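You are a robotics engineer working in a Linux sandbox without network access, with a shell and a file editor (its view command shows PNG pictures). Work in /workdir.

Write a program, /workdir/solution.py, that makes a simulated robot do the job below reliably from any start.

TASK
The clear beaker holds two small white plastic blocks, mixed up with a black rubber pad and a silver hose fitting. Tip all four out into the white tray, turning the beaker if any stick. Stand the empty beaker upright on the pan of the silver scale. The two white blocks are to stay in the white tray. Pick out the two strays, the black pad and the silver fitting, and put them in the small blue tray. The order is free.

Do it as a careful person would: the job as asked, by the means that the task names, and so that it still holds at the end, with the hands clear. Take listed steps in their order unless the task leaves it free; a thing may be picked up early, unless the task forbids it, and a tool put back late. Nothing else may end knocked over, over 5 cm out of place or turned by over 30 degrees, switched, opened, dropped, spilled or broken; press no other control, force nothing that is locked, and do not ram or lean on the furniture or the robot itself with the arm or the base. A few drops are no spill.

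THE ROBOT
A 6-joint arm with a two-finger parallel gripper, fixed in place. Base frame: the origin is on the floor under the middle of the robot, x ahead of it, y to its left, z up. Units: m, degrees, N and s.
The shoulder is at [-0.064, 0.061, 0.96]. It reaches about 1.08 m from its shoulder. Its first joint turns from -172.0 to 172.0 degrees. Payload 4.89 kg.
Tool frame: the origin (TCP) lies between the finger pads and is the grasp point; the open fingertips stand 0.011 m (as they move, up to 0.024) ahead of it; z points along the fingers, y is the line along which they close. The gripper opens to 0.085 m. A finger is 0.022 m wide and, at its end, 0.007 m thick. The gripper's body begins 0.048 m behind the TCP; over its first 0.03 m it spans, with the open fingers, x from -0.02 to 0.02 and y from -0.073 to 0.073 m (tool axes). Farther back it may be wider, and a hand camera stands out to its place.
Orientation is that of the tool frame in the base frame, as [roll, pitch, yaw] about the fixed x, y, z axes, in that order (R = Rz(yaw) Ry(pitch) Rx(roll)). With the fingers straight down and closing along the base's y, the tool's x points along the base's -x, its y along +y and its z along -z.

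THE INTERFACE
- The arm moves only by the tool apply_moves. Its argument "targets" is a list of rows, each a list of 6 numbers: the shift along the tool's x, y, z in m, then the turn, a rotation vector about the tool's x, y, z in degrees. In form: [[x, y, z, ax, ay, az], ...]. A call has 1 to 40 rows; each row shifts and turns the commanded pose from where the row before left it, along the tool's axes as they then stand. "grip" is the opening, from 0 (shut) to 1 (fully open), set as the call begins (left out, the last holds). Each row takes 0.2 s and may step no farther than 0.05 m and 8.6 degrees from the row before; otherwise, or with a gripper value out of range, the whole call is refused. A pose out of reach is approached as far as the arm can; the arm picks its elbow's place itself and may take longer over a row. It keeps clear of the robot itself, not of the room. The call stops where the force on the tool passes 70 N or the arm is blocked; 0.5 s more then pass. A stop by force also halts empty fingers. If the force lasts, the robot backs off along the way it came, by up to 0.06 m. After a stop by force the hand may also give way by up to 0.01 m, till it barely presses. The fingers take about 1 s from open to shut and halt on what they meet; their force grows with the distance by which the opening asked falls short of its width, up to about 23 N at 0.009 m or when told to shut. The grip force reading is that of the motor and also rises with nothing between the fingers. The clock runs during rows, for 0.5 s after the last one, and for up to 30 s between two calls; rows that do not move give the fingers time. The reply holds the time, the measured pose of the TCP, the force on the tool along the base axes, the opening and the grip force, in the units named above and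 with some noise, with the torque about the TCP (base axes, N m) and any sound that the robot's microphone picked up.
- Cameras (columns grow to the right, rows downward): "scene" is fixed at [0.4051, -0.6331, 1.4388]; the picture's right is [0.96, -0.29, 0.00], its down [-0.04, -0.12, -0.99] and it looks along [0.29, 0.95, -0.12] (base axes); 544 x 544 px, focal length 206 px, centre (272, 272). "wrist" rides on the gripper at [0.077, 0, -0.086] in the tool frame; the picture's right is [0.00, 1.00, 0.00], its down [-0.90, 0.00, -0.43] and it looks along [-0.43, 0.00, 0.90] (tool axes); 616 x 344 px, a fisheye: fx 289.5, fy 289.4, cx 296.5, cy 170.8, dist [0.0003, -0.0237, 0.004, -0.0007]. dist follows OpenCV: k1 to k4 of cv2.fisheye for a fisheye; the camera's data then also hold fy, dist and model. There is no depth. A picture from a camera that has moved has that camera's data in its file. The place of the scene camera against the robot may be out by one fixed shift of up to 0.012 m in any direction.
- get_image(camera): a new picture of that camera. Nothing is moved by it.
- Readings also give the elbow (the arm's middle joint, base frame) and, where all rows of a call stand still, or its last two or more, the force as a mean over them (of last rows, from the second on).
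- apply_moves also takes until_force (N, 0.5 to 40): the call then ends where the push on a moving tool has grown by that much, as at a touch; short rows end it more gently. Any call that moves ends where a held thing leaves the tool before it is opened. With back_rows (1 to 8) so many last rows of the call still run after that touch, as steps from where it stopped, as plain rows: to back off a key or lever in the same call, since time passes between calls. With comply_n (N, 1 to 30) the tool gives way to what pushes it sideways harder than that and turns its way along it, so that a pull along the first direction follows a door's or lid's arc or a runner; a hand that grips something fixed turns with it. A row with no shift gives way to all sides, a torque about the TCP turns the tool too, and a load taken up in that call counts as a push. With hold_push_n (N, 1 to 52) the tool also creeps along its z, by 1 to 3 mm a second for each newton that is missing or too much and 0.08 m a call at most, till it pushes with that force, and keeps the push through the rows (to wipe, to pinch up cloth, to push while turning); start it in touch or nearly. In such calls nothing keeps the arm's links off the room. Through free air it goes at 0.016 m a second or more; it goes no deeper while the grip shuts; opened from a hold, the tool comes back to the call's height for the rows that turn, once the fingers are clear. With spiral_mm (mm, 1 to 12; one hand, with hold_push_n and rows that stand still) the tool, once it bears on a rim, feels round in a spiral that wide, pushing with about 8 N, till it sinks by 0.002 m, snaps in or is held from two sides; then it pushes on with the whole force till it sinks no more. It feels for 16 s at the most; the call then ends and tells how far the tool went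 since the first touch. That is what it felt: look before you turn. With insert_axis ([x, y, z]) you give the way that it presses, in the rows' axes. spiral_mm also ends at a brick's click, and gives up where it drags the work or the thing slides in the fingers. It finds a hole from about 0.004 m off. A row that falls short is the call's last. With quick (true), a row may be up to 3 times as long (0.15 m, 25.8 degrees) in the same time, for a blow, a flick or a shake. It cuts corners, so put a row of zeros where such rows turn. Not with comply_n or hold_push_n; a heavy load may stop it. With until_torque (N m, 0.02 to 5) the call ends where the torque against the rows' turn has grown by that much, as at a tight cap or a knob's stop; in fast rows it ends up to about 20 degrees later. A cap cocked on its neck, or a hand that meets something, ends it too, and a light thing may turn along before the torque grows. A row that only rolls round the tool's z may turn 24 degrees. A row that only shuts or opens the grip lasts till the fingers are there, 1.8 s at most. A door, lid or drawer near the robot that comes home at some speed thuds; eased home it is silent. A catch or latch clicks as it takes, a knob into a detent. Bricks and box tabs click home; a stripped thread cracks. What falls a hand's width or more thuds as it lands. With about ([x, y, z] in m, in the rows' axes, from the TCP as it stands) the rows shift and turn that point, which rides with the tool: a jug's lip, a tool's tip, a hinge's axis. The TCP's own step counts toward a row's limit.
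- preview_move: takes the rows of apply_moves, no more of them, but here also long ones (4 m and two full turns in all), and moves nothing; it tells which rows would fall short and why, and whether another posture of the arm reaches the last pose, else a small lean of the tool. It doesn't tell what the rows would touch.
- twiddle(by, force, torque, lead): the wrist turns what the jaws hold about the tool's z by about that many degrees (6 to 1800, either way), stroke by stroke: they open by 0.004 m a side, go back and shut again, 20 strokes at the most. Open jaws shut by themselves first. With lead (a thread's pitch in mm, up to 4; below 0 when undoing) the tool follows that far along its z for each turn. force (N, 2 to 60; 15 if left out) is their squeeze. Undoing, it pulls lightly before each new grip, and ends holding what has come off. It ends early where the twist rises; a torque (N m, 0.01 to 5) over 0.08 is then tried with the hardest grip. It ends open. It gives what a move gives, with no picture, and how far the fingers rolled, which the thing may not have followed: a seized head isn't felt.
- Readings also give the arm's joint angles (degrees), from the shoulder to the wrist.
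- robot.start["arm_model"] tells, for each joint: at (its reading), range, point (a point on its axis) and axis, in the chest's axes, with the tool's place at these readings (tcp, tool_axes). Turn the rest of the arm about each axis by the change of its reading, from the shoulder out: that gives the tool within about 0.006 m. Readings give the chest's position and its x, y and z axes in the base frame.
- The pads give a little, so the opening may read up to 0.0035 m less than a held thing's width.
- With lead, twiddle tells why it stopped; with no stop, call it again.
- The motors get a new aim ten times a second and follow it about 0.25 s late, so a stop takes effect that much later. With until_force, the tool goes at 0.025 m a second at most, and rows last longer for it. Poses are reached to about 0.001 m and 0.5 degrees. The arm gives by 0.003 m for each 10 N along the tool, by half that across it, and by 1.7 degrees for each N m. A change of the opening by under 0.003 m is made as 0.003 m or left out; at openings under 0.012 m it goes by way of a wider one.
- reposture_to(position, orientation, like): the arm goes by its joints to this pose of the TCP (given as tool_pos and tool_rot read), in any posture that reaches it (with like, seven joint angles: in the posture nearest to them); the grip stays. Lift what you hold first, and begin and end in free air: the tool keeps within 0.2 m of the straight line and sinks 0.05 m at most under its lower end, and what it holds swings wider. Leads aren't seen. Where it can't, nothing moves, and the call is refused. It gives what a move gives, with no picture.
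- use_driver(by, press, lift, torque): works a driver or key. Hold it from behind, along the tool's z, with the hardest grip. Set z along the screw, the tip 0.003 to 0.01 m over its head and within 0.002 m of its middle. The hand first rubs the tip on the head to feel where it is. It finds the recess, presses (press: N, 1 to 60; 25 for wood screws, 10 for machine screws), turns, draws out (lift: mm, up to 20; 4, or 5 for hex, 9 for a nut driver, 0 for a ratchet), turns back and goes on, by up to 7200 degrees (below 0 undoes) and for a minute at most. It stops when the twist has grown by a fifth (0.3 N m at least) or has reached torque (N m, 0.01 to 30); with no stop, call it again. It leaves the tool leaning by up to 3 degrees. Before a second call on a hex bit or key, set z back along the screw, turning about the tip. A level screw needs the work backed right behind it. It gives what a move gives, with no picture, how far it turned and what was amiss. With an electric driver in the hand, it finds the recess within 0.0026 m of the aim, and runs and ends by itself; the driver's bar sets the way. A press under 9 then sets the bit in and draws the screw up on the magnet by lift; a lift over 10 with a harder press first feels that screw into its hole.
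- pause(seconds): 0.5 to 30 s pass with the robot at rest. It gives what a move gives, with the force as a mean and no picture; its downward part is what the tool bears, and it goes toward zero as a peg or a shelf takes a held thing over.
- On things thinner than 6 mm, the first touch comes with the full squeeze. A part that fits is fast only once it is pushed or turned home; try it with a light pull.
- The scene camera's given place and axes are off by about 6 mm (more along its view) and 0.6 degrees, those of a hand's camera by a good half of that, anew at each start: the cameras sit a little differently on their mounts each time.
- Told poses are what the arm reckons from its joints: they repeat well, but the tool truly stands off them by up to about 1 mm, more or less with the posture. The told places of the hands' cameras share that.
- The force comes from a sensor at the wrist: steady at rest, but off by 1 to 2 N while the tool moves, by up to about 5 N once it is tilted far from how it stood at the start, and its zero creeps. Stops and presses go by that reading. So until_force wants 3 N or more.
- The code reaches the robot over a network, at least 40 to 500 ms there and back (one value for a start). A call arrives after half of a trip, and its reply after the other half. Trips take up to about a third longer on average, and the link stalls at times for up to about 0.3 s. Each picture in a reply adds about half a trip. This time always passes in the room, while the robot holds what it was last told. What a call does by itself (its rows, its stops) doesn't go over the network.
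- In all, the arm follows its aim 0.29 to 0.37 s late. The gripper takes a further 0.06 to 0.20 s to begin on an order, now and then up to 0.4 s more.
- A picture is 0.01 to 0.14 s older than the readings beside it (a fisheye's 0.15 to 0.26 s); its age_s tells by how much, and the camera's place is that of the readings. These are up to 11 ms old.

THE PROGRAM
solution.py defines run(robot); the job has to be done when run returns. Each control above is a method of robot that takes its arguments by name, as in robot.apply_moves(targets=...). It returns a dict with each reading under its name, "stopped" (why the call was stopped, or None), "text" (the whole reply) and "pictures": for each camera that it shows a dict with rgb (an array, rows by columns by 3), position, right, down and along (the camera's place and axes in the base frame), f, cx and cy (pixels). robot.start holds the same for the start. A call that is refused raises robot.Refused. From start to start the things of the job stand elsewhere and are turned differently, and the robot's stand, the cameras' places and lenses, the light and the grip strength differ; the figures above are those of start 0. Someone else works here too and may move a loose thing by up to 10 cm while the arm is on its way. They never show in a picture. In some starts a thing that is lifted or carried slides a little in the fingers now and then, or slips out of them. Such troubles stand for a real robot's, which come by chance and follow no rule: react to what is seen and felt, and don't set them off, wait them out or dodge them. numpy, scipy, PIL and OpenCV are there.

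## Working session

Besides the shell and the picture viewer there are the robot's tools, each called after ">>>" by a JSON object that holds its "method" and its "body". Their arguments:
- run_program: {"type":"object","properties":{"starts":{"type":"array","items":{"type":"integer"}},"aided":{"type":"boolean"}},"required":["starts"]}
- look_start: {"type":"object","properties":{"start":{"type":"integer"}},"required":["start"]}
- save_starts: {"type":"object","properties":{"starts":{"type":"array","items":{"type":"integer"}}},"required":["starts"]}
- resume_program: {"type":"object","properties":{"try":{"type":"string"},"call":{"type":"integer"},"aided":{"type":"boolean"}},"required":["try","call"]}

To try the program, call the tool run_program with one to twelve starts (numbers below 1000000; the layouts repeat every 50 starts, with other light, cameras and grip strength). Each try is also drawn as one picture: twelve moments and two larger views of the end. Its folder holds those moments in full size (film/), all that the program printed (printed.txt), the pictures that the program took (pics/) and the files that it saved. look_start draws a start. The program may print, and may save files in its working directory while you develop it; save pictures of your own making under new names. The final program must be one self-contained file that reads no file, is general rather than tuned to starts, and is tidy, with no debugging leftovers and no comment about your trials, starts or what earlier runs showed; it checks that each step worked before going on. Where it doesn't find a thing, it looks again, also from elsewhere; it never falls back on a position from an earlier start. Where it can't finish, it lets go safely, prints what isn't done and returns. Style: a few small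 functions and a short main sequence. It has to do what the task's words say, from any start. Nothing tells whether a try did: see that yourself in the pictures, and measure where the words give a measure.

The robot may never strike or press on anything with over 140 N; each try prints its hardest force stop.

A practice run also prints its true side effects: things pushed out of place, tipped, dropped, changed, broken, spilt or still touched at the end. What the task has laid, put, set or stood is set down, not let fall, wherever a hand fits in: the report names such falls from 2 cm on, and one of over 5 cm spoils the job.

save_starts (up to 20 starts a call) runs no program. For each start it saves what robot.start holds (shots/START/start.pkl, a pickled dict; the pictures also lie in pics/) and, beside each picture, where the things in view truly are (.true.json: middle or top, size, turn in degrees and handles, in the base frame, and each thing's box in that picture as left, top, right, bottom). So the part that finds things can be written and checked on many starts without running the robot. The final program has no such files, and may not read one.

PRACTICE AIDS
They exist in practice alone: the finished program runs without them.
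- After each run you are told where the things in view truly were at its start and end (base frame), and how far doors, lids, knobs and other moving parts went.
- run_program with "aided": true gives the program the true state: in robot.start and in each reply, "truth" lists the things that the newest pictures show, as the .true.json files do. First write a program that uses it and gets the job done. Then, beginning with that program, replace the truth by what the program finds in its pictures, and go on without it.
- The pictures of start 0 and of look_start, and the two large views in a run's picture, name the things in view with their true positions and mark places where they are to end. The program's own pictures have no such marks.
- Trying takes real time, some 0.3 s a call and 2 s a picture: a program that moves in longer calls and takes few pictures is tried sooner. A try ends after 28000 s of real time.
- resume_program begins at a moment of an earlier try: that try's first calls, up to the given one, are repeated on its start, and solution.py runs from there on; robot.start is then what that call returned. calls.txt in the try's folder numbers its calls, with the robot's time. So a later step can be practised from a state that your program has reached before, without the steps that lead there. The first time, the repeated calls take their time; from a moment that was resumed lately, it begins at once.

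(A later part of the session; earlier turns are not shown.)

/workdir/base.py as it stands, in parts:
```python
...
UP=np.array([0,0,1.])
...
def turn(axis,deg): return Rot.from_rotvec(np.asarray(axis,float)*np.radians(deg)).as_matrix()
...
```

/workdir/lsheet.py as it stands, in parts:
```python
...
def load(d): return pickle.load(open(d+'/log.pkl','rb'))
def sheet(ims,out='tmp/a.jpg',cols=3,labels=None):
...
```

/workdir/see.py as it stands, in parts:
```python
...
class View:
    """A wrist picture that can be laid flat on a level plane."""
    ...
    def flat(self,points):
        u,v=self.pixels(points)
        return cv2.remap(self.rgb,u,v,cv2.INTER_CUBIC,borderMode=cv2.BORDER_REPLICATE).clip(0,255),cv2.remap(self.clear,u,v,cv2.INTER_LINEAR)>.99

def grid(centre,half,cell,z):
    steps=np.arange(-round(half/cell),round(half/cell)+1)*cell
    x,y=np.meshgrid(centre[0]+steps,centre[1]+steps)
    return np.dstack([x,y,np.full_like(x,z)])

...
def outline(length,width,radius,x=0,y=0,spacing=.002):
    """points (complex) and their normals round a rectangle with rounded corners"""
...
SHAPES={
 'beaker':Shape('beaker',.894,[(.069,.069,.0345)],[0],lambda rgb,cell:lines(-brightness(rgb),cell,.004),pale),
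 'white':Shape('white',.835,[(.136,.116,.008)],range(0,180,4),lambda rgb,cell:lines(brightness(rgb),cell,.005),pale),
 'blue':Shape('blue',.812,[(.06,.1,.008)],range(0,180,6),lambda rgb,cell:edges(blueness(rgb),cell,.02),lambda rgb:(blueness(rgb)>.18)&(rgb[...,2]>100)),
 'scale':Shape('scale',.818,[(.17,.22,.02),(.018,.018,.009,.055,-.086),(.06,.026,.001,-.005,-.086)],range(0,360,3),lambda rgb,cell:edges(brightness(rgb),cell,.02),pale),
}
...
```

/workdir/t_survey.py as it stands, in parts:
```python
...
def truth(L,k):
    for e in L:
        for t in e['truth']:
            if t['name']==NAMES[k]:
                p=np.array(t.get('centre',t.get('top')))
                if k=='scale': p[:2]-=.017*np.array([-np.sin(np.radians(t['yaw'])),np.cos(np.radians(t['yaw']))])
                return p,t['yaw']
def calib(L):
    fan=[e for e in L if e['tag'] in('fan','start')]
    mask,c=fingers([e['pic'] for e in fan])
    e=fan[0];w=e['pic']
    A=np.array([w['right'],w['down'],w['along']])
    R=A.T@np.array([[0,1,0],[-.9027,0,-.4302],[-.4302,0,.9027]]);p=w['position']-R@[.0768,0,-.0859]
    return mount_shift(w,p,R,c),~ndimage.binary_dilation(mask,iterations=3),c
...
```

```bash
cd /workdir && ls && cat base.py && cat exp3.py
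```

```text
base.py
exp1.py
exp2.py
exp3.py
kin.py
lsheet.py
pics
runs
see.py
sheet.py
shots
solution.py
start0
t2.py
t_close.py
t_survey.py
tab.py
tmp
import numpy as np, cv2, pickle
from scipy.spatial.transform import Rotation as Rot, Slerp
np.set_printoptions(precision=4,suppress=True,linewidth=150)
UP=np.array([0,0,1.])
SH=np.array([.06,0,.96])
def turn(axis,deg): return Rot.from_rotvec(np.asarray(axis,float)*np.radians(deg)).as_matrix()
def heading(deg): return np.array([np.cos(np.radians(deg)),np.sin(np.radians(deg)),0])
DOWN=np.diag([-1.,1,-1])
def axes(az,lean=0,roll=0):
    "tool leaning toward az by lean; camera behind/below for roll 0"
    return turn(UP,az)@turn([0,1,0],-lean)@DOWN@turn(UP,roll)
def joints(p,R):
    z=R[:,2];w=p-.242*z-SH
    rho=np.hypot(w[0],w[1])
    q1=np.arctan2(w[1],w[0])-np.arcsin(min(.134/rho,1))
    er=np.array([np.cos(q1),np.sin(q1),0]);et=np.cross(UP,er)
    n=np.cross(z,et);n/=np.linalg.norm(n)
    j=w-.1*n;r,h=j@er,j[2]
    c=(r*r+h*h-.425**2-.392**2)/(2*.425*.392)
    q3=np.arccos(np.clip(c,-1,1))
    q2=np.arctan2(r,h)-np.arctan2(.392*np.sin(q3),.425+.392*np.cos(q3))
    q4=q2+q3+np.arctan2(n[2],n@er)
    q5=np.arccos(z@et)
    q6=np.arctan2(np.cross(-n,R[:,0])@z,-n@R[:,0])
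    return np.degrees([q1,q2,q3,q4,q5,q6]),SH+j
class Arm:
    def __init__(s,robot):
        s.robot=robot;s.take(robot.start);s.n=0
    def take(s,r):
        s.r=r;s.p=np.array(r['tool_pos']);s.R=Rot.from_euler('xyz',r['tool_rot'],degrees=True).as_matrix();return r
    def rows(s,poses,step=.045,ang=8):
        p,R=s.p,s.R;out=[]
        for P,Q in poses:
            rv=Rot.from_matrix(R.T@Q).as_rotvec(degrees=True)
            n=int(max(np.linalg.norm(P-p)/step,np.linalg.norm(rv)/ang))+1
            d=(P-p)/n
            for i in range(n):
                out.append([*(R.T@d),*(rv/n)]);R=R@Rot.from_rotvec(rv/n,degrees=True).as_matrix()
            p=P
        return [[float(x) for x in r] for r in out]
    def go(s,*poses,step=.045,ang=8,**kw):
        rows=s.rows(poses,step,ang)
        for i in range(0,len(rows),40):
            r=s.take(s.robot.apply_moves(targets=rows[i:i+40],**kw))
            if r['stopped']: print('STOP',r['stopped']);break
        return r
    def grip(s,g):
        return s.take(s.robot.apply_moves(targets=[[0]*6],grip=g))
    def look(s,tag,cam='wrist'):
        r=s.robot.get_image(camera=cam)
        s.n+=1
        return r
LOG=[];KNOWN={}
def note(r,tag):
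    for t in r.get('truth',[]):
        if t['name'] in('lab beaker','weighing tray','spacer tray','bench scale pan') and not(t['name']=='weighing tray' and 'top' in t):
            p=np.array(t.get('centre',t.get('top')))
            old=KNOWN.get(t['name'])
            if old is not None and np.linalg.norm(old[0]-p)>.004 and not(t['name']=='lab beaker' and HELD[0]): print('MOVED',t['name'],old[0],old[1],'->',p,t['yaw'],'seen at',tag)
            KNOWN[t['name']]=(p,t['yaw'],t.get('tilt'))
HELD=[False]
def look(a,tag):
    r=a.robot.get_image(camera='wrist');note(r,tag)
    LOG.append(dict(tag=tag,pic=r['pictures']['wrist'],truth=r['truth'],p=a.p,R=a.R,width=a.r['width'],t=a.r['t']));return r
az=lambda p:np.degrees(np.arctan2(p[1],p[0]-.06))
rad=lambda p:np.hypot(p[1],p[0]-.06)
def at(p,z): return np.array([p[0],p[1],z])
def slant(p):
    for d in range(-15,-101,-5):
        if rad(p-.248*heading(az(p)+d))>=.335: break
    return az(p)+d
def above(a,name,z,tag,ahead=.04,yaw=0):
    p=KNOWN[name][0];h=az(p)+yaw
    q=at(p,z)+ahead*heading(h)
    lim=np.sqrt(.8**2-(z+.242-.96)**2)+.1
    lean=0
    if rad(q)>lim:
        lean=min(35,np.degrees((rad(q)-lim)/.4));q=q-(rad(q)-lim)*.6*heading(az(p))
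    a.go((q,axes(h,lean)));look(a,tag)
def run(robot):
    try: job(robot)
    finally: pickle.dump(LOG,open('log.pkl','wb'))
def job(robot):
    a=Arm(robot);note(robot.start,'start')
    LOG.append(dict(tag='start',pic=robot.start['pictures']['wrist'],truth=robot.start['truth'],p=a.p,R=a.R,width=.085,t=0))
    fan=[-75,-50,-25,0,25,50,75]
    if az(a.p)>0: fan=fan[::-1]
    for h in fan:
        h0=az(a.p);n=int(abs(h-h0)/15)+1
        a.go(*[(at(SH+.45*heading(k),1.2),axes(k,5)) for k in np.linspace(h0,h,n+1)[1:]]);look(a,'fan')
    h0=az(a.p);h=az(KNOWN['lab beaker'][0])
    a.go(*[(at(SH+.45*heading(k),1.2),axes(k,5)) for k in np.linspace(h0,h,6)[1:]])
    above(a,'lab beaker',1.03,'beaker_hi',0)
    for i in range(3):
        B=KNOWN['lab beaker'][0];g=slant(B)
        a.go((at(B,.95),axes(g)));look(a,'beaker_lo')
        if np.linalg.norm(KNOWN['lab beaker'][0]-B)<.004: break
    R=axes(g,55);G=at(B,.866)-.004*heading(g)
    a.go((G-.05*heading(g)+[0,0,.06],axes(g,30)),(G-.05*R[:,2],R));look(a,'pre')
    a.go((G,R),step=.02);r=a.grip(0);look(a,'shut');HELD[0]=True
    print('width',r['width'],r['finger_force'],'beaker',B,'r',round(rad(B),2),'d',g-az(B))
    a.go((G+[0,0,.06],R),step=.02);look(a,'lift')
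    lipT=R.T@(at(B,.895)+.035*heading(g)-G);cT=R.T@(B-G)
    def inhand(tag):
        b=KNOWN['lab beaker'];print('  inhand',tag,((a.R.T@(b[0]-a.p)-cT)*1000).round(),'tilt',b[2],'w',a.r['width'])
    inhand('lift')
    def pose(W,th,e,z,side=0):
        Q=axes(e,55-th)
        return at(W,z)-.012*heading(e)+side*heading(e+90)-Q@lipT,Q
    W=KNOWN['weighing tray'][0]
    a.go(pose(W,0,slant(W),.96),step=.03)
    for i in range(3):
        W=KNOWN['weighing tray'][0];e=az(W)-105
        if i==0: a.go(pose(W,28,slant(W),.96),pose(W,55,(e+slant(W))/2,.95))
        a.go(pose(W,55,e,.94));look(a,'tray_held');inhand('55')
        if np.linalg.norm(KNOWN['weighing tray'][0]-W)<.004: break
    lipz=lambda th:max(.865+.095*np.cos(np.radians(th)),.827,.827+(th-125)*.0018)
    a.go(*[pose(W,th,e,lipz(th),-.012) for th in (70,80,90,100)],ang=5);look(a,'pour100');inhand('100')
    a.go(*[pose(W,th,e,lipz(th),np.interp(th,[105,125],[-.012,.012])) for th in range(105,136,5)],ang=1.5);look(a,'pour135');inhand('135')
    a.go(pose(W,130,e,.87),pose(W,105,e,.9),pose(W,80,e,.93),pose(W,55,e,.97));look(a,'tray_after');inhand('back')
    S=KNOWN['bench scale pan'][0]
    for i in range(3):
        S=KNOWN['bench scale pan'][0];s=slant(S)
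        a.go((at(S,1.0)-.03*heading(s),axes(s,0)));look(a,'scale_held')
        if np.linalg.norm(KNOWN['bench scale pan'][0]-S)<.004: break
    inhand('scale')
    Q=axes(s,55);P=at(S,.866+.018)-.004*heading(s)
    a.go((P+[0,0,.06],Q),(P+[0,0,.012],Q));look(a,'scale_low');inhand('low')
    r=a.go((P-[0,0,.012],Q),until_force=5,step=.003);print('touch',round(a.p[2]-P[2],4))
    r=a.grip(1);a.go((a.p-.06*Q[:,2],Q),(a.p-.06*Q[:,2]+[0,0,.08],axes(s,30)))
    above(a,'lab beaker',1.03,'beaker_scale',0);HELD[0]=False
    print('beaker off pan centre',KNOWN['lab beaker'][0]-KNOWN['bench scale pan'][0])
    above(a,'weighing tray',1.02,'tray_hi',.02)
    above(a,'weighing tray',.92,'tray_lo',.035)
    above(a,'weighing tray',.90,'tray_lo',.035,-80)
    r=LOG[-1]
    W,yw,_=KNOWN['weighing tray']
    for t in LOG[-1]['truth']:
        if t['name'] in('guide block','spare clamp pad','hose fitting'):
            d=np.array(t['centre'])-W;print('   ',t['name'],(turn(UP,-yw)@d*1000).round()[:2],t['centre'][2],t['tilt'],'along e',round(d@heading(e)*1000))
    above(a,'spacer tray',.95,'blue',0)
    above(a,'spacer tray',.89,'blue',0)
    print('\n'*600)
```

```bash
cd /workdir && cat see.py && cat t_survey.py && cat t_close.py && cat lsheet.py && cat tab.py
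```

```text
import numpy as np, cv2
from scipy import ndimage, optimize
from collections import namedtuple
BENCH=.8
TIP=np.array([.011,.0425,.011])

def smooth(image,sigma): return cv2.GaussianBlur(image,(0,0),sigma)

class View:
    """A wrist picture that can be laid flat on a level plane."""
    def __init__(self,pic,shift=np.zeros(3),clear=None):
        self.pic=pic
        self.rgb=pic['rgb'].astype(np.float32)
        self.axes=np.array([pic['right'],pic['down'],pic['along']])
        self.origin=np.array(pic['position'])+shift@self.axes
        self.clear=np.ones(self.rgb.shape[:2],np.float32) if clear is None else clear.astype(np.float32)
    def pixels(self,points):
        x,y,z=np.moveaxis((points-self.origin)@self.axes.T,-1,0)
        r=np.hypot(x,y)+1e-9
        t=np.arctan2(r,z)
        s=t*np.polyval([*self.pic['dist'][::-1],1],np.minimum(t,1.5)**2)/r
        return (self.pic['cx']+self.pic['f']*s*x).astype(np.float32),(self.pic['cy']+self.pic['fy']*s*y).astype(np.float32)
    def flat(self,points):
        u,v=self.pixels(points)
        return cv2.remap(self.rgb,u,v,cv2.INTER_CUBIC,borderMode=cv2.BORDER_REPLICATE).clip(0,255),cv2.remap(self.clear,u,v,cv2.INTER_LINEAR)>.99

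def grid(centre,half,cell,z):
    steps=np.arange(-round(half/cell),round(half/cell)+1)*cell
    x,y=np.meshgrid(centre[0]+steps,centre[1]+steps)
    return np.dstack([x,y,np.full_like(x,z)])

def fingers(pics):
    light=smooth(np.max([p['rgb'].mean(2) for p in pics],0).astype(np.float32),.7)
    dark=ndimage.binary_opening(light<.6*np.median(light[150:190,150:450]),iterations=2)
    labels=ndimage.label(dark)[0]
    mask=ndimage.binary_fill_holes(dark&np.isin(labels,labels[-1]))
    mid=round(pics[0]['cx']);corners=[]
    for side in(-1,1):
        cols=mid+side*np.arange(60,140)
        top=np.argmax(mask[:,cols].sum(1)>=8)
        across=cols[mask[top+1,cols]][2:-2]
        row=top-5+edge(light[top-5:top+6,across].mean(1))
        rows=np.arange(top+4,top+22)
        inner=[]
        for r in rows:
            k=np.argmax(mask[r,cols])
            inner.append(cols[k-4]+side*edge(light[r,cols[k-4:k+5]]))
        corners.append((np.polyval(np.polyfit(rows,inner,1),row),row))
    return mask,np.array(corners)

def edge(profile):
    fall=np.maximum(-np.diff(profile),0)**2
    return np.average(np.arange(len(fall))+.5,weights=fall)

def mount_shift(pic,p,R,corners,tip=TIP):
    tips=p+(tip*[[1,-1,1],[1,1,1]])@R.T
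    def miss(s): return (np.transpose(View(pic,s).pixels(tips))-corners).ravel()
    return optimize.least_squares(miss,np.zeros(3),diff_step=None,jac=lambda s:np.transpose([(miss(s+d)-miss(s-d))/2e-4 for d in 1e-4*np.eye(3)])).x

def outline(length,width,radius,x=0,y=0,spacing=.002):
    """points (complex) and their normals round a rectangle with rounded corners"""
    a,b=length/2-radius,width/2-radius
    pts,nrm=[],[]
    for k,c in enumerate([a+1j*b,-a+1j*b,-a-1j*b,a-1j*b]):
        n=np.exp(.5j*np.pi*(k+np.linspace(0,1,int(1.57*radius/spacing)+1,endpoint=False)))
        side=2*(b if k%2 else a)
        along=np.arange(0,side,spacing)
        out=1j**(k+1)
        pts+=[c+radius*n,c+radius*out+1j*out*along];nrm+=[n,np.full(len(along),out)]
    return np.concatenate(pts)+x+1j*y,np.concatenate(nrm)


def disc(radius):
    n=2*int(round(radius))+1
    return cv2.getStructuringElement(cv2.MORPH_ELLIPSE,(n,n))
def brightness(rgb): return np.log(rgb.mean(2)+20)
def lines(image,cell,width):
    """Thin bright lines, as strength times their doubled normal."""
    image=smooth(image,max(.5,.15*width/cell))
    thin=cv2.morphologyEx(image,cv2.MORPH_TOPHAT,disc(max(2,width/cell)))
    thin=smooth(thin,max(.8,.3*width/cell))
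    xx,yy,xy=[cv2.Sobel(thin,-1,*o) for o in((2,0),(0,2),(1,1))]
    t=yy-xx-2j*xy
    return t/(abs(t)+1e-6)*thin**2/(thin**2+.03**2)*(xx+yy<0)
def edges(img,cell,soft):
    g=smooth(img,max(.8,.001/cell))
    d=(cv2.Sobel(g,-1,1,0)+1j*cv2.Sobel(g,-1,0,1))/8
    return d*d/(abs(d)**2+soft**2)
def blueness(rgb): 
    return (rgb[...,2]-rgb[...,0])/(rgb[...,2]+rgb[...,0]+30)
def pale(rgb): return (rgb.min(2)>70)&(np.ptp(rgb,axis=2)<.3*rgb.max(2))
Shape=namedtuple('Shape','name z outlines turns feature body')
SHAPES={
 'beaker':Shape('beaker',.894,[(.069,.069,.0345)],[0],lambda rgb,cell:lines(-brightness(rgb),cell,.004),pale),
 'white':Shape('white',.835,[(.136,.116,.008)],range(0,180,4),lambda rgb,cell:lines(brightness(rgb),cell,.005),pale),
 'blue':Shape('blue',.812,[(.06,.1,.008)],range(0,180,6),lambda rgb,cell:edges(blueness(rgb),cell,.02),lambda rgb:(blueness(rgb)>.18)&(rgb[...,2]>100)),
 'scale':Shape('scale',.818,[(.17,.22,.02),(.018,.018,.009,.055,-.086),(.06,.026,.001,-.005,-.086)],range(0,360,3),lambda rgb,cell:edges(brightness(rgb),cell,.02),pale),
}
def evidence(views,shape,points,cell):
    marks,body,weights=0,0,1e-9
    for v in views:
        rgb,clear=v.flat(points)
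        w=ndimage.minimum_filter(clear,5)/np.sum((points-v.origin)**2,-1)**6
        marks,body,weights=marks+w*shape.feature(rgb,cell),body+w*shape.body(rgb),weights+w
    return (marks/weights).astype(np.complex64),(body/weights).astype(np.float32)
def match(views,shape,centre,half,cell,want_map=False):
    parts=[outline(*o) for o in shape.outlines]
    pts,nrm=[np.concatenate(k) for k in zip(*parts)]
    n=int(abs(pts).max()/cell)+2
    points=grid(centre,half+n*cell,cell,shape.z)
    ev,body=evidence(views,shape,points,cell)
    inner=disc(min(shape.outlines[0][:2])/2/cell).astype(np.float32)
    body=cv2.filter2D(body,-1,inner/inner.sum())
    best=np.full(ev.shape,-1.,np.float32);turn=np.zeros(ev.shape)
    re,im=smooth(ev.real,.7),smooth(ev.imag,.7)
    for a in shape.turns:
        e=np.exp(1j*np.radians(a));q=pts*e/cell
        k=np.zeros((2*n+1,2*n+1),np.complex64)
        np.add.at(k,(np.round(q.imag).astype(int)+n,np.round(q.real).astype(int)+n),(nrm*e)**2/len(pts))
        s=cv2.filter2D(re,-1,k.real.copy(),borderType=0)+cv2.filter2D(im,-1,k.imag.copy(),borderType=0)
        turn[s>best]=a;best=np.maximum(best,s)
    best*=np.minimum(1,body/.75)
    best[np.hypot(*(points[...,:2]-centre[:2]).transpose(2,0,1))>half]=-1
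    peaks=np.argwhere(best==ndimage.maximum_filter(best,int(.03/cell)))
    peaks=peaks[np.argsort(-best[tuple(peaks.T)])[:6]]
    def support(x):
        e=np.exp(1j*np.radians(x[2]));q=pts*e/cell+x[0]+1j*x[1]
        return (ndimage.map_coordinates(ev,[q.imag,q.real],order=1)*np.conj(nrm*e)**2).real
    out=[]
    for i,j in peaks:
        x0=np.array([j,i,turn[i,j]],float)
        x=optimize.minimize(lambda x:-support(x).mean(),x0,method='Nelder-Mead',options=dict(initial_simplex=[x0,*(x0+np.eye(3))],xatol=.03,fatol=1e-4)).x
        sec=np.sort([k.mean() for k in np.array_split(support(x),8)])
        out.append((points[0,0]+[x[0]*cell,x[1]*cell,0],x[2],sec[:5].mean()*min(1,body[i,j]/.75)))
    return sorted(out,key=lambda o:-o[2])
from see import *
from lsheet import *
import time,sys
np.set_printoptions(precision=1,suppress=True,linewidth=150)
NAMES={'beaker':'lab beaker','white':'weighing tray','blue':'spacer tray','scale':'bench scale pan'}
def truth(L,k):
    for e in L:
        for t in e['truth']:
            if t['name']==NAMES[k]:
                p=np.array(t.get('centre',t.get('top')))
                if k=='scale': p[:2]-=.017*np.array([-np.sin(np.radians(t['yaw'])),np.cos(np.radians(t['yaw']))])
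                return p,t['yaw']
def calib(L):
    fan=[e for e in L if e['tag'] in('fan','start')]
    mask,c=fingers([e['pic'] for e in fan])
    e=fan[0];w=e['pic']
    A=np.array([w['right'],w['down'],w['along']])
    R=A.T@np.array([[0,1,0],[-.9027,0,-.4302],[-.4302,0,.9027]]);p=w['position']-R@[.0768,0,-.0859]
    return mount_shift(w,p,R,c),~ndimage.binary_dilation(mask,iterations=3),c
if __name__=='__main__':
  for d in sys.argv[1:]:
    L=load(d);sh,clear,c=calib(L)
    views=[View(e['pic'],sh,clear) for e in L if e['tag']=='fan']
    o=f'{d[-7:]} {sh*1000} ';t0=time.time()
    for k,shape in SHAPES.items():
        c=match(views,shape,np.array([.06,0]),1.12,.003)
        T,ty=truth(L,k)
        e=[np.linalg.norm(x[0][:2]-T[:2]) for x in c]
        good=[(x[2],d) for x,d in zip(c,e) if d<.03]+[(0,0)];bad=[x for x,d in zip(c,e) if d>=.03]
        o+=f'| {k} e{good[0][1]*1000:.0f} s{good[0][0]:.2f} f{bad[0][2]:.2f} r{np.hypot(bad[0][0][0]-.06,bad[0][0][1]):.2f} '
    print(o,round(time.time()-t0))
from t_survey import *
for d in sys.argv[1:]:
    L=load(d);sh,clear,c=calib(L);print(d[-7:],sh*1000)
    for tags,k in ((('beaker_hi','beaker_lo','beaker_scale'),'beaker'),(('tray_hi','tray_lo'),'white'),(('blue',),'blue'),(('beaker_scale',),'scale')):
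        o='   '+k
        for e in L:
            if e['tag'] in tags:
                T,ty=truth([e],k)
                c=match([View(e['pic'],sh,clear)],SHAPES[k],T,.11,.001)
                err=e['R'].T@np.r_[c[0][0][:2]-T[:2],0]
                o+=f" | {err[:2]*1000} {(c[0][1]-ty+90)%180-90 if k!='beaker' else 0:.0f} s{c[0][2]:.2f} f{c[1][2]:.2f}"
        print(o)
import sys,pickle,glob,cv2,numpy as np
def load(d): return pickle.load(open(d+'/log.pkl','rb'))
def sheet(ims,out='tmp/a.jpg',cols=3,labels=None):
    h=max(i.shape[0] for i in ims);w=max(i.shape[1] for i in ims)
    W=np.zeros((h*((len(ims)+cols-1)//cols),w*cols,3),np.uint8)
    for k,im in enumerate(ims):
        if im.ndim==2: im=np.dstack([im]*3)
        im=np.ascontiguousarray(im.clip(0,255).astype(np.uint8))
        if labels: cv2.putText(im,str(labels[k]),(2,12),0,.45,(255,255,0),1)
        W[h*(k//cols):h*(k//cols)+im.shape[0],w*(k%cols):w*(k%cols)+im.shape[1]]=im
    cv2.imwrite(out,W[...,::-1],[cv2.IMWRITE_JPEG_QUALITY,90])
def pick(d,tag,n=0): return [e for e in load(d) if e['tag']==tag][n]
import pickle,json,numpy as np
q=np.sqrt(.5)
others={}
for s in range(40):
    d=pickle.load(open(f'shots/{s}/start.pkl','rb'))
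    th={}
    for c in ('scene','wrist'):
        for t in json.load(open(f'shots/{s}/pics/000_{c}.true.json'))['things']:
            k=t['name']+('_top' if 'top' in t else '')
            th[k]=t
    o=f"{s:2d} tool {np.round(d['tool_pos'],2)} "
    for k in ('lab beaker','weighing tray','spacer tray','bench scale pan_top'):
        if k in th:
            t=th.pop(k); p=t.get('centre',t.get('top'))
            o+=f"| {k[:6]} u{q*(p[0]-p[1]):6.3f} v{q*(p[0]+p[1]):6.3f} z{p[2]:.3f} y{t['yaw']:5.0f} r{np.hypot(p[0]-.06,p[1]):.2f}"
    print(o)
    for k,t in th.items(): others.setdefault(k,[]).append((s,t))
for k,v in others.items():
    print(k,len(v),v[0], v[-1][1].get('size'))
```

```bash
cd /workdir && python -c "
from lsheet import *
ims=[];lab=[]
for s in (0,2,4,16):
    L=load(f'runs/006_start{s}')
    for tag in ('scale_held','beaker_scale','tray_hi'):
        ims.append([e for e in L if e['tag']==tag][0]['pic']['rgb']);lab.append(f'{s} {tag}')
sheet(ims,'tmp/a.jpg',3,lab)
"
```

```text
(no output)
```

View /workdir/tmp/a.jpg

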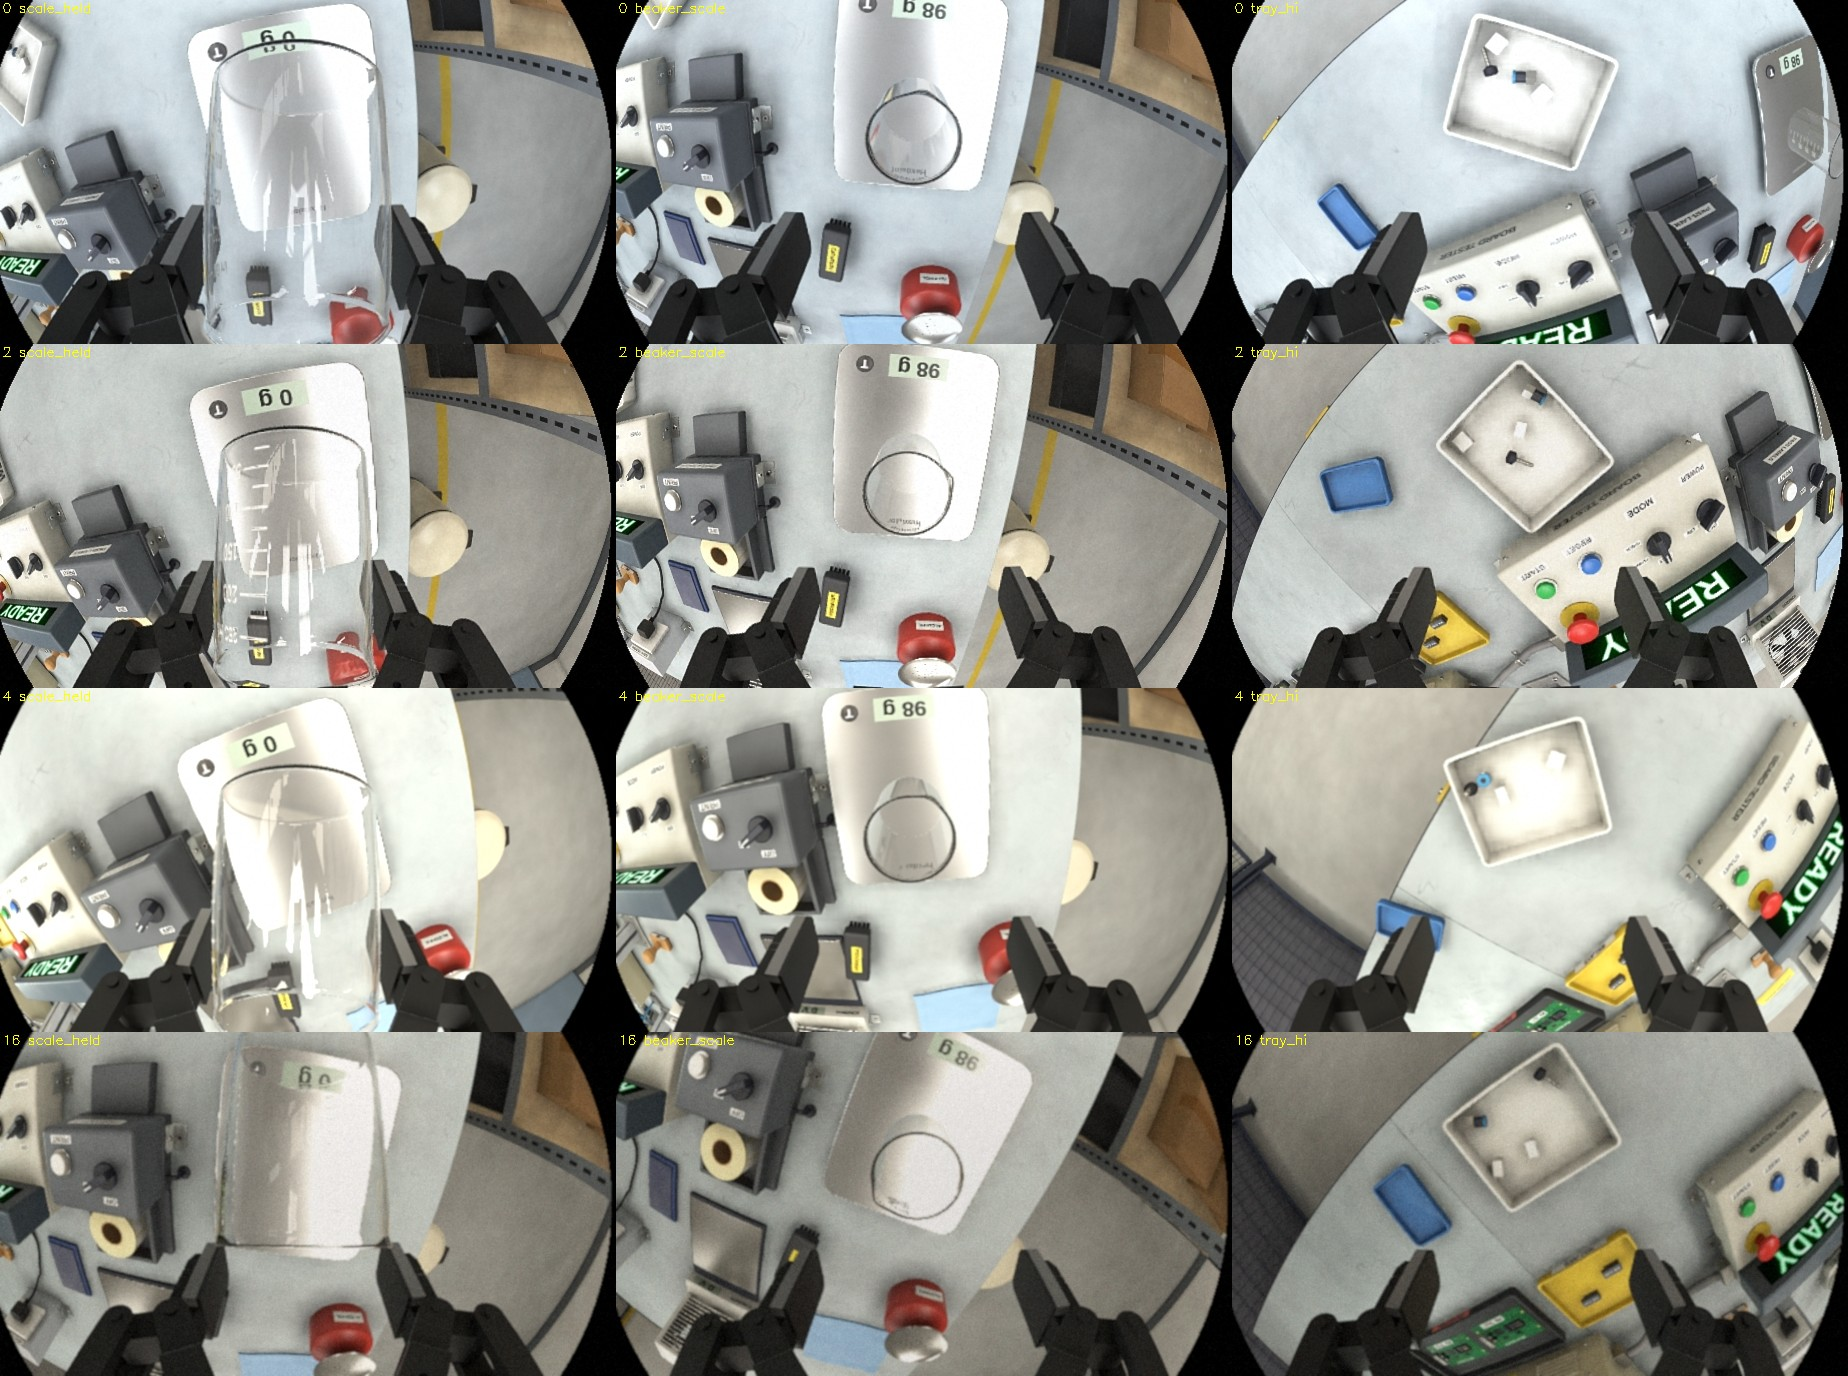

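```bash
cd /workdir && sed -i 's/^TIP=.*/TIP=np.array([.009,.0425,.011])/' see.py && python t_close.py runs/006_start{0,2,3,4,13,16,20,22} && python -c "
from t_survey import *
ims=[];lab=[]
for s in (0,2,3,4,13,16,20,22):
    L=load(f'runs/006_start{s}');sh,clear,c=calib(L)
    e=[e for e in L if e['tag']=='beaker_scale'][0]
    T,ty=truth([e],'scale')
    g=grid([0,0],.14,.0007,0)
    from base import turn,UP
    P=g@turn(UP,ty).T+T
    im,_=View(e['pic'],sh,clear).flat(P)
    for o in SHAPES['scale'].outlines:
        for q in outline(*o,spacing=.004)[0]:
            cv2.circle(im,(int(round(q.real/.0007+200)),int(round(q.imag/.0007+200))),0,(255,0,0),-1)
    ims.append(im[::-1]);lab.append(s)
sheet(ims,'tmp/a.jpg',4,lab)
"
```

```text
_start0 [-0.1  3.7 10.7]
   beaker | [-0.5 -0.6] 0 s0.90 f0.07 | [0.2 0.3] 0 s0.85 f0.05 | [-8.7 -0.4] 0 s0.22 f0.07
   white | [1.  0.3] -0 s0.95 f0.01 | [0.6 0.2] -0 s0.69 f0.01 | [ 0.9 -0.2] -1 s0.61 f0.13
   blue | [ 0.7 -0.3] -0 s0.92 f0.00 | [ 0.9 -0.5] -0 s0.93 f0.00
   scale | [ 7.8 -1.9] -0 s0.12 f0.12
_start2 [ 1.9 -3.6 -7.1]
   beaker | [ 0.3 -1.9] 0 s0.89 f0.09 | [-0.5 -1.4] 0 s0.88 f0.05 | [-11.8  -2.5] 0 s0.19 f0.03
   white | [ 0.7 -1.1] -0 s0.97 f0.03 | [ 0.3 -0.5] -0 s0.83 f0.03 | [ 0.8 -0.4] -0 s0.81 f0.02
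   blue | [ 0.4 -0.6] 0 s0.91 f0.00 | [ 0.4 -0.4] 0 s0.91 f0.00
   scale | [ 1.2 -2.5] -0 s0.27 f0.16
_start3 [-0.4 -3.5  3. ]
   beaker | [ 0.1 -1.5] 0 s0.85 f0.04 | [-0.8 -1.4] 0 s0.89 f0.02 | [-9.9 -1.9] 0 s0.22 f0.02
   white | [ 0.4 -0.2] 0 s0.96 f0.08 | [ 0.4 -0.3] 0 s0.75 f0.01 | [-0.  -0.2] 0 s0.79 f0.03
   blue | [3.7 0.5] 0 s0.79 f0.00 | [-0.8 -1.3] 0 s0.74 f0.00
   scale | [2.1 1. ] 1 s0.21 f0.19
_start4 [ 0.1 -4.6  0.5]
   beaker | [-0.7 -2. ] 0 s0.91 f0.01 | [-1.4 -0.8] 0 s0.83 f0.04 | [-11.8  -0.9] 0 s0.24 f0.04
   white | [0.8 0.4] 0 s0.95 f0.00 | [1.2 0.2] 0 s0.81 f0.01 | [ 0.7 -1.2] 0 s0.65 f0.04
   blue | [ 0.9 -0.8] 4 s0.58 f0.00 | [-1.  0.] -0 s0.66 f0.00
   scale | [0.9 1.8] 0 s0.21 f0.16
start13 [-1.6  2.3 -2.4]
   beaker | [-0.2 -2.3] 0 s0.82 f0.06 | [ 0.1 -1.5] 0 s0.85 f0.08 | [-2.3 -3. ] 0 s0.25 f0.04
   white | [-0.3 -2. ] -0 s0.97 f0.02 | [-0.9 -0.7] -0 s0.76 f0.02 | [-0.4 -1. ] -0 s0.72 f0.01
   blue | [-1.6 -1.6] -0 s0.75 f0.00 | [-2.3 -1.5] -0 s0.75 f0.00
   scale | [ 1.8 -3.2] 1 s0.26 f0.17
start16 [-2.6  0.2  2. ]
   beaker | [0.8 0.6] 0 s0.81 f0.08 | [0.7 0.2] 0 s0.83 f0.06 | [-2.2  1.5] 0 s0.16 f0.05
   white | [-0.9 -0.4] -0 s0.97 f0.27 | [-1.   0.1] -0 s0.77 f0.29 | [-0.3  1.1] -0 s0.71 f0.27
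   blue | [-0.3  0.4] -0 s0.91 f0.00 | [-0.3  0.5] -0 s0.92 f0.00
   scale | [ 2.1 -2.4] 0 s0.24 f0.12
start20 [ 1.4 -1.7 -0.7]
   beaker | [-0.7 -0.3] 0 s0.79 f0.05 | [0.3 1. ] 0 s0.82 f0.05 | [-10.9   2. ] 0 s0.14 f0.06
   white | [-1.  -2.9] -0 s0.97 f0.02 | [-0.5 -1.4] -0 s0.77 f0.05 | [-0.9 -0.2] -1 s0.78 f0.04
   blue | [-0.3 -2.8] 0 s0.92 f0.00 | [-0.1 -1.5] -0 s0.91 f-0.00
   scale | [ 3.  -2.3] -0 s0.27 f0.17
start22 [ 0.3 -3.3  3. ]
   beaker | [0.7 0.9] 0 s0.81 f0.09 | [ 0.8 -0.1] 0 s0.86 f0.03 | [-2.8  1.8] 0 s0.14 f0.05
   white | [-1.1  1. ] -1 s0.96 f0.02 | [-0.7  0.8] -1 s0.96 f0.01 | [0.3 1.6] -0 s0.69 f0.06
   blue | [-0.  0.] -0 s0.92 f0.00 | [ 0.2 -0.5] -0 s0.91 f0.00
   scale | [ 0.4 -0.3] -0 s0.30 f0.12
```

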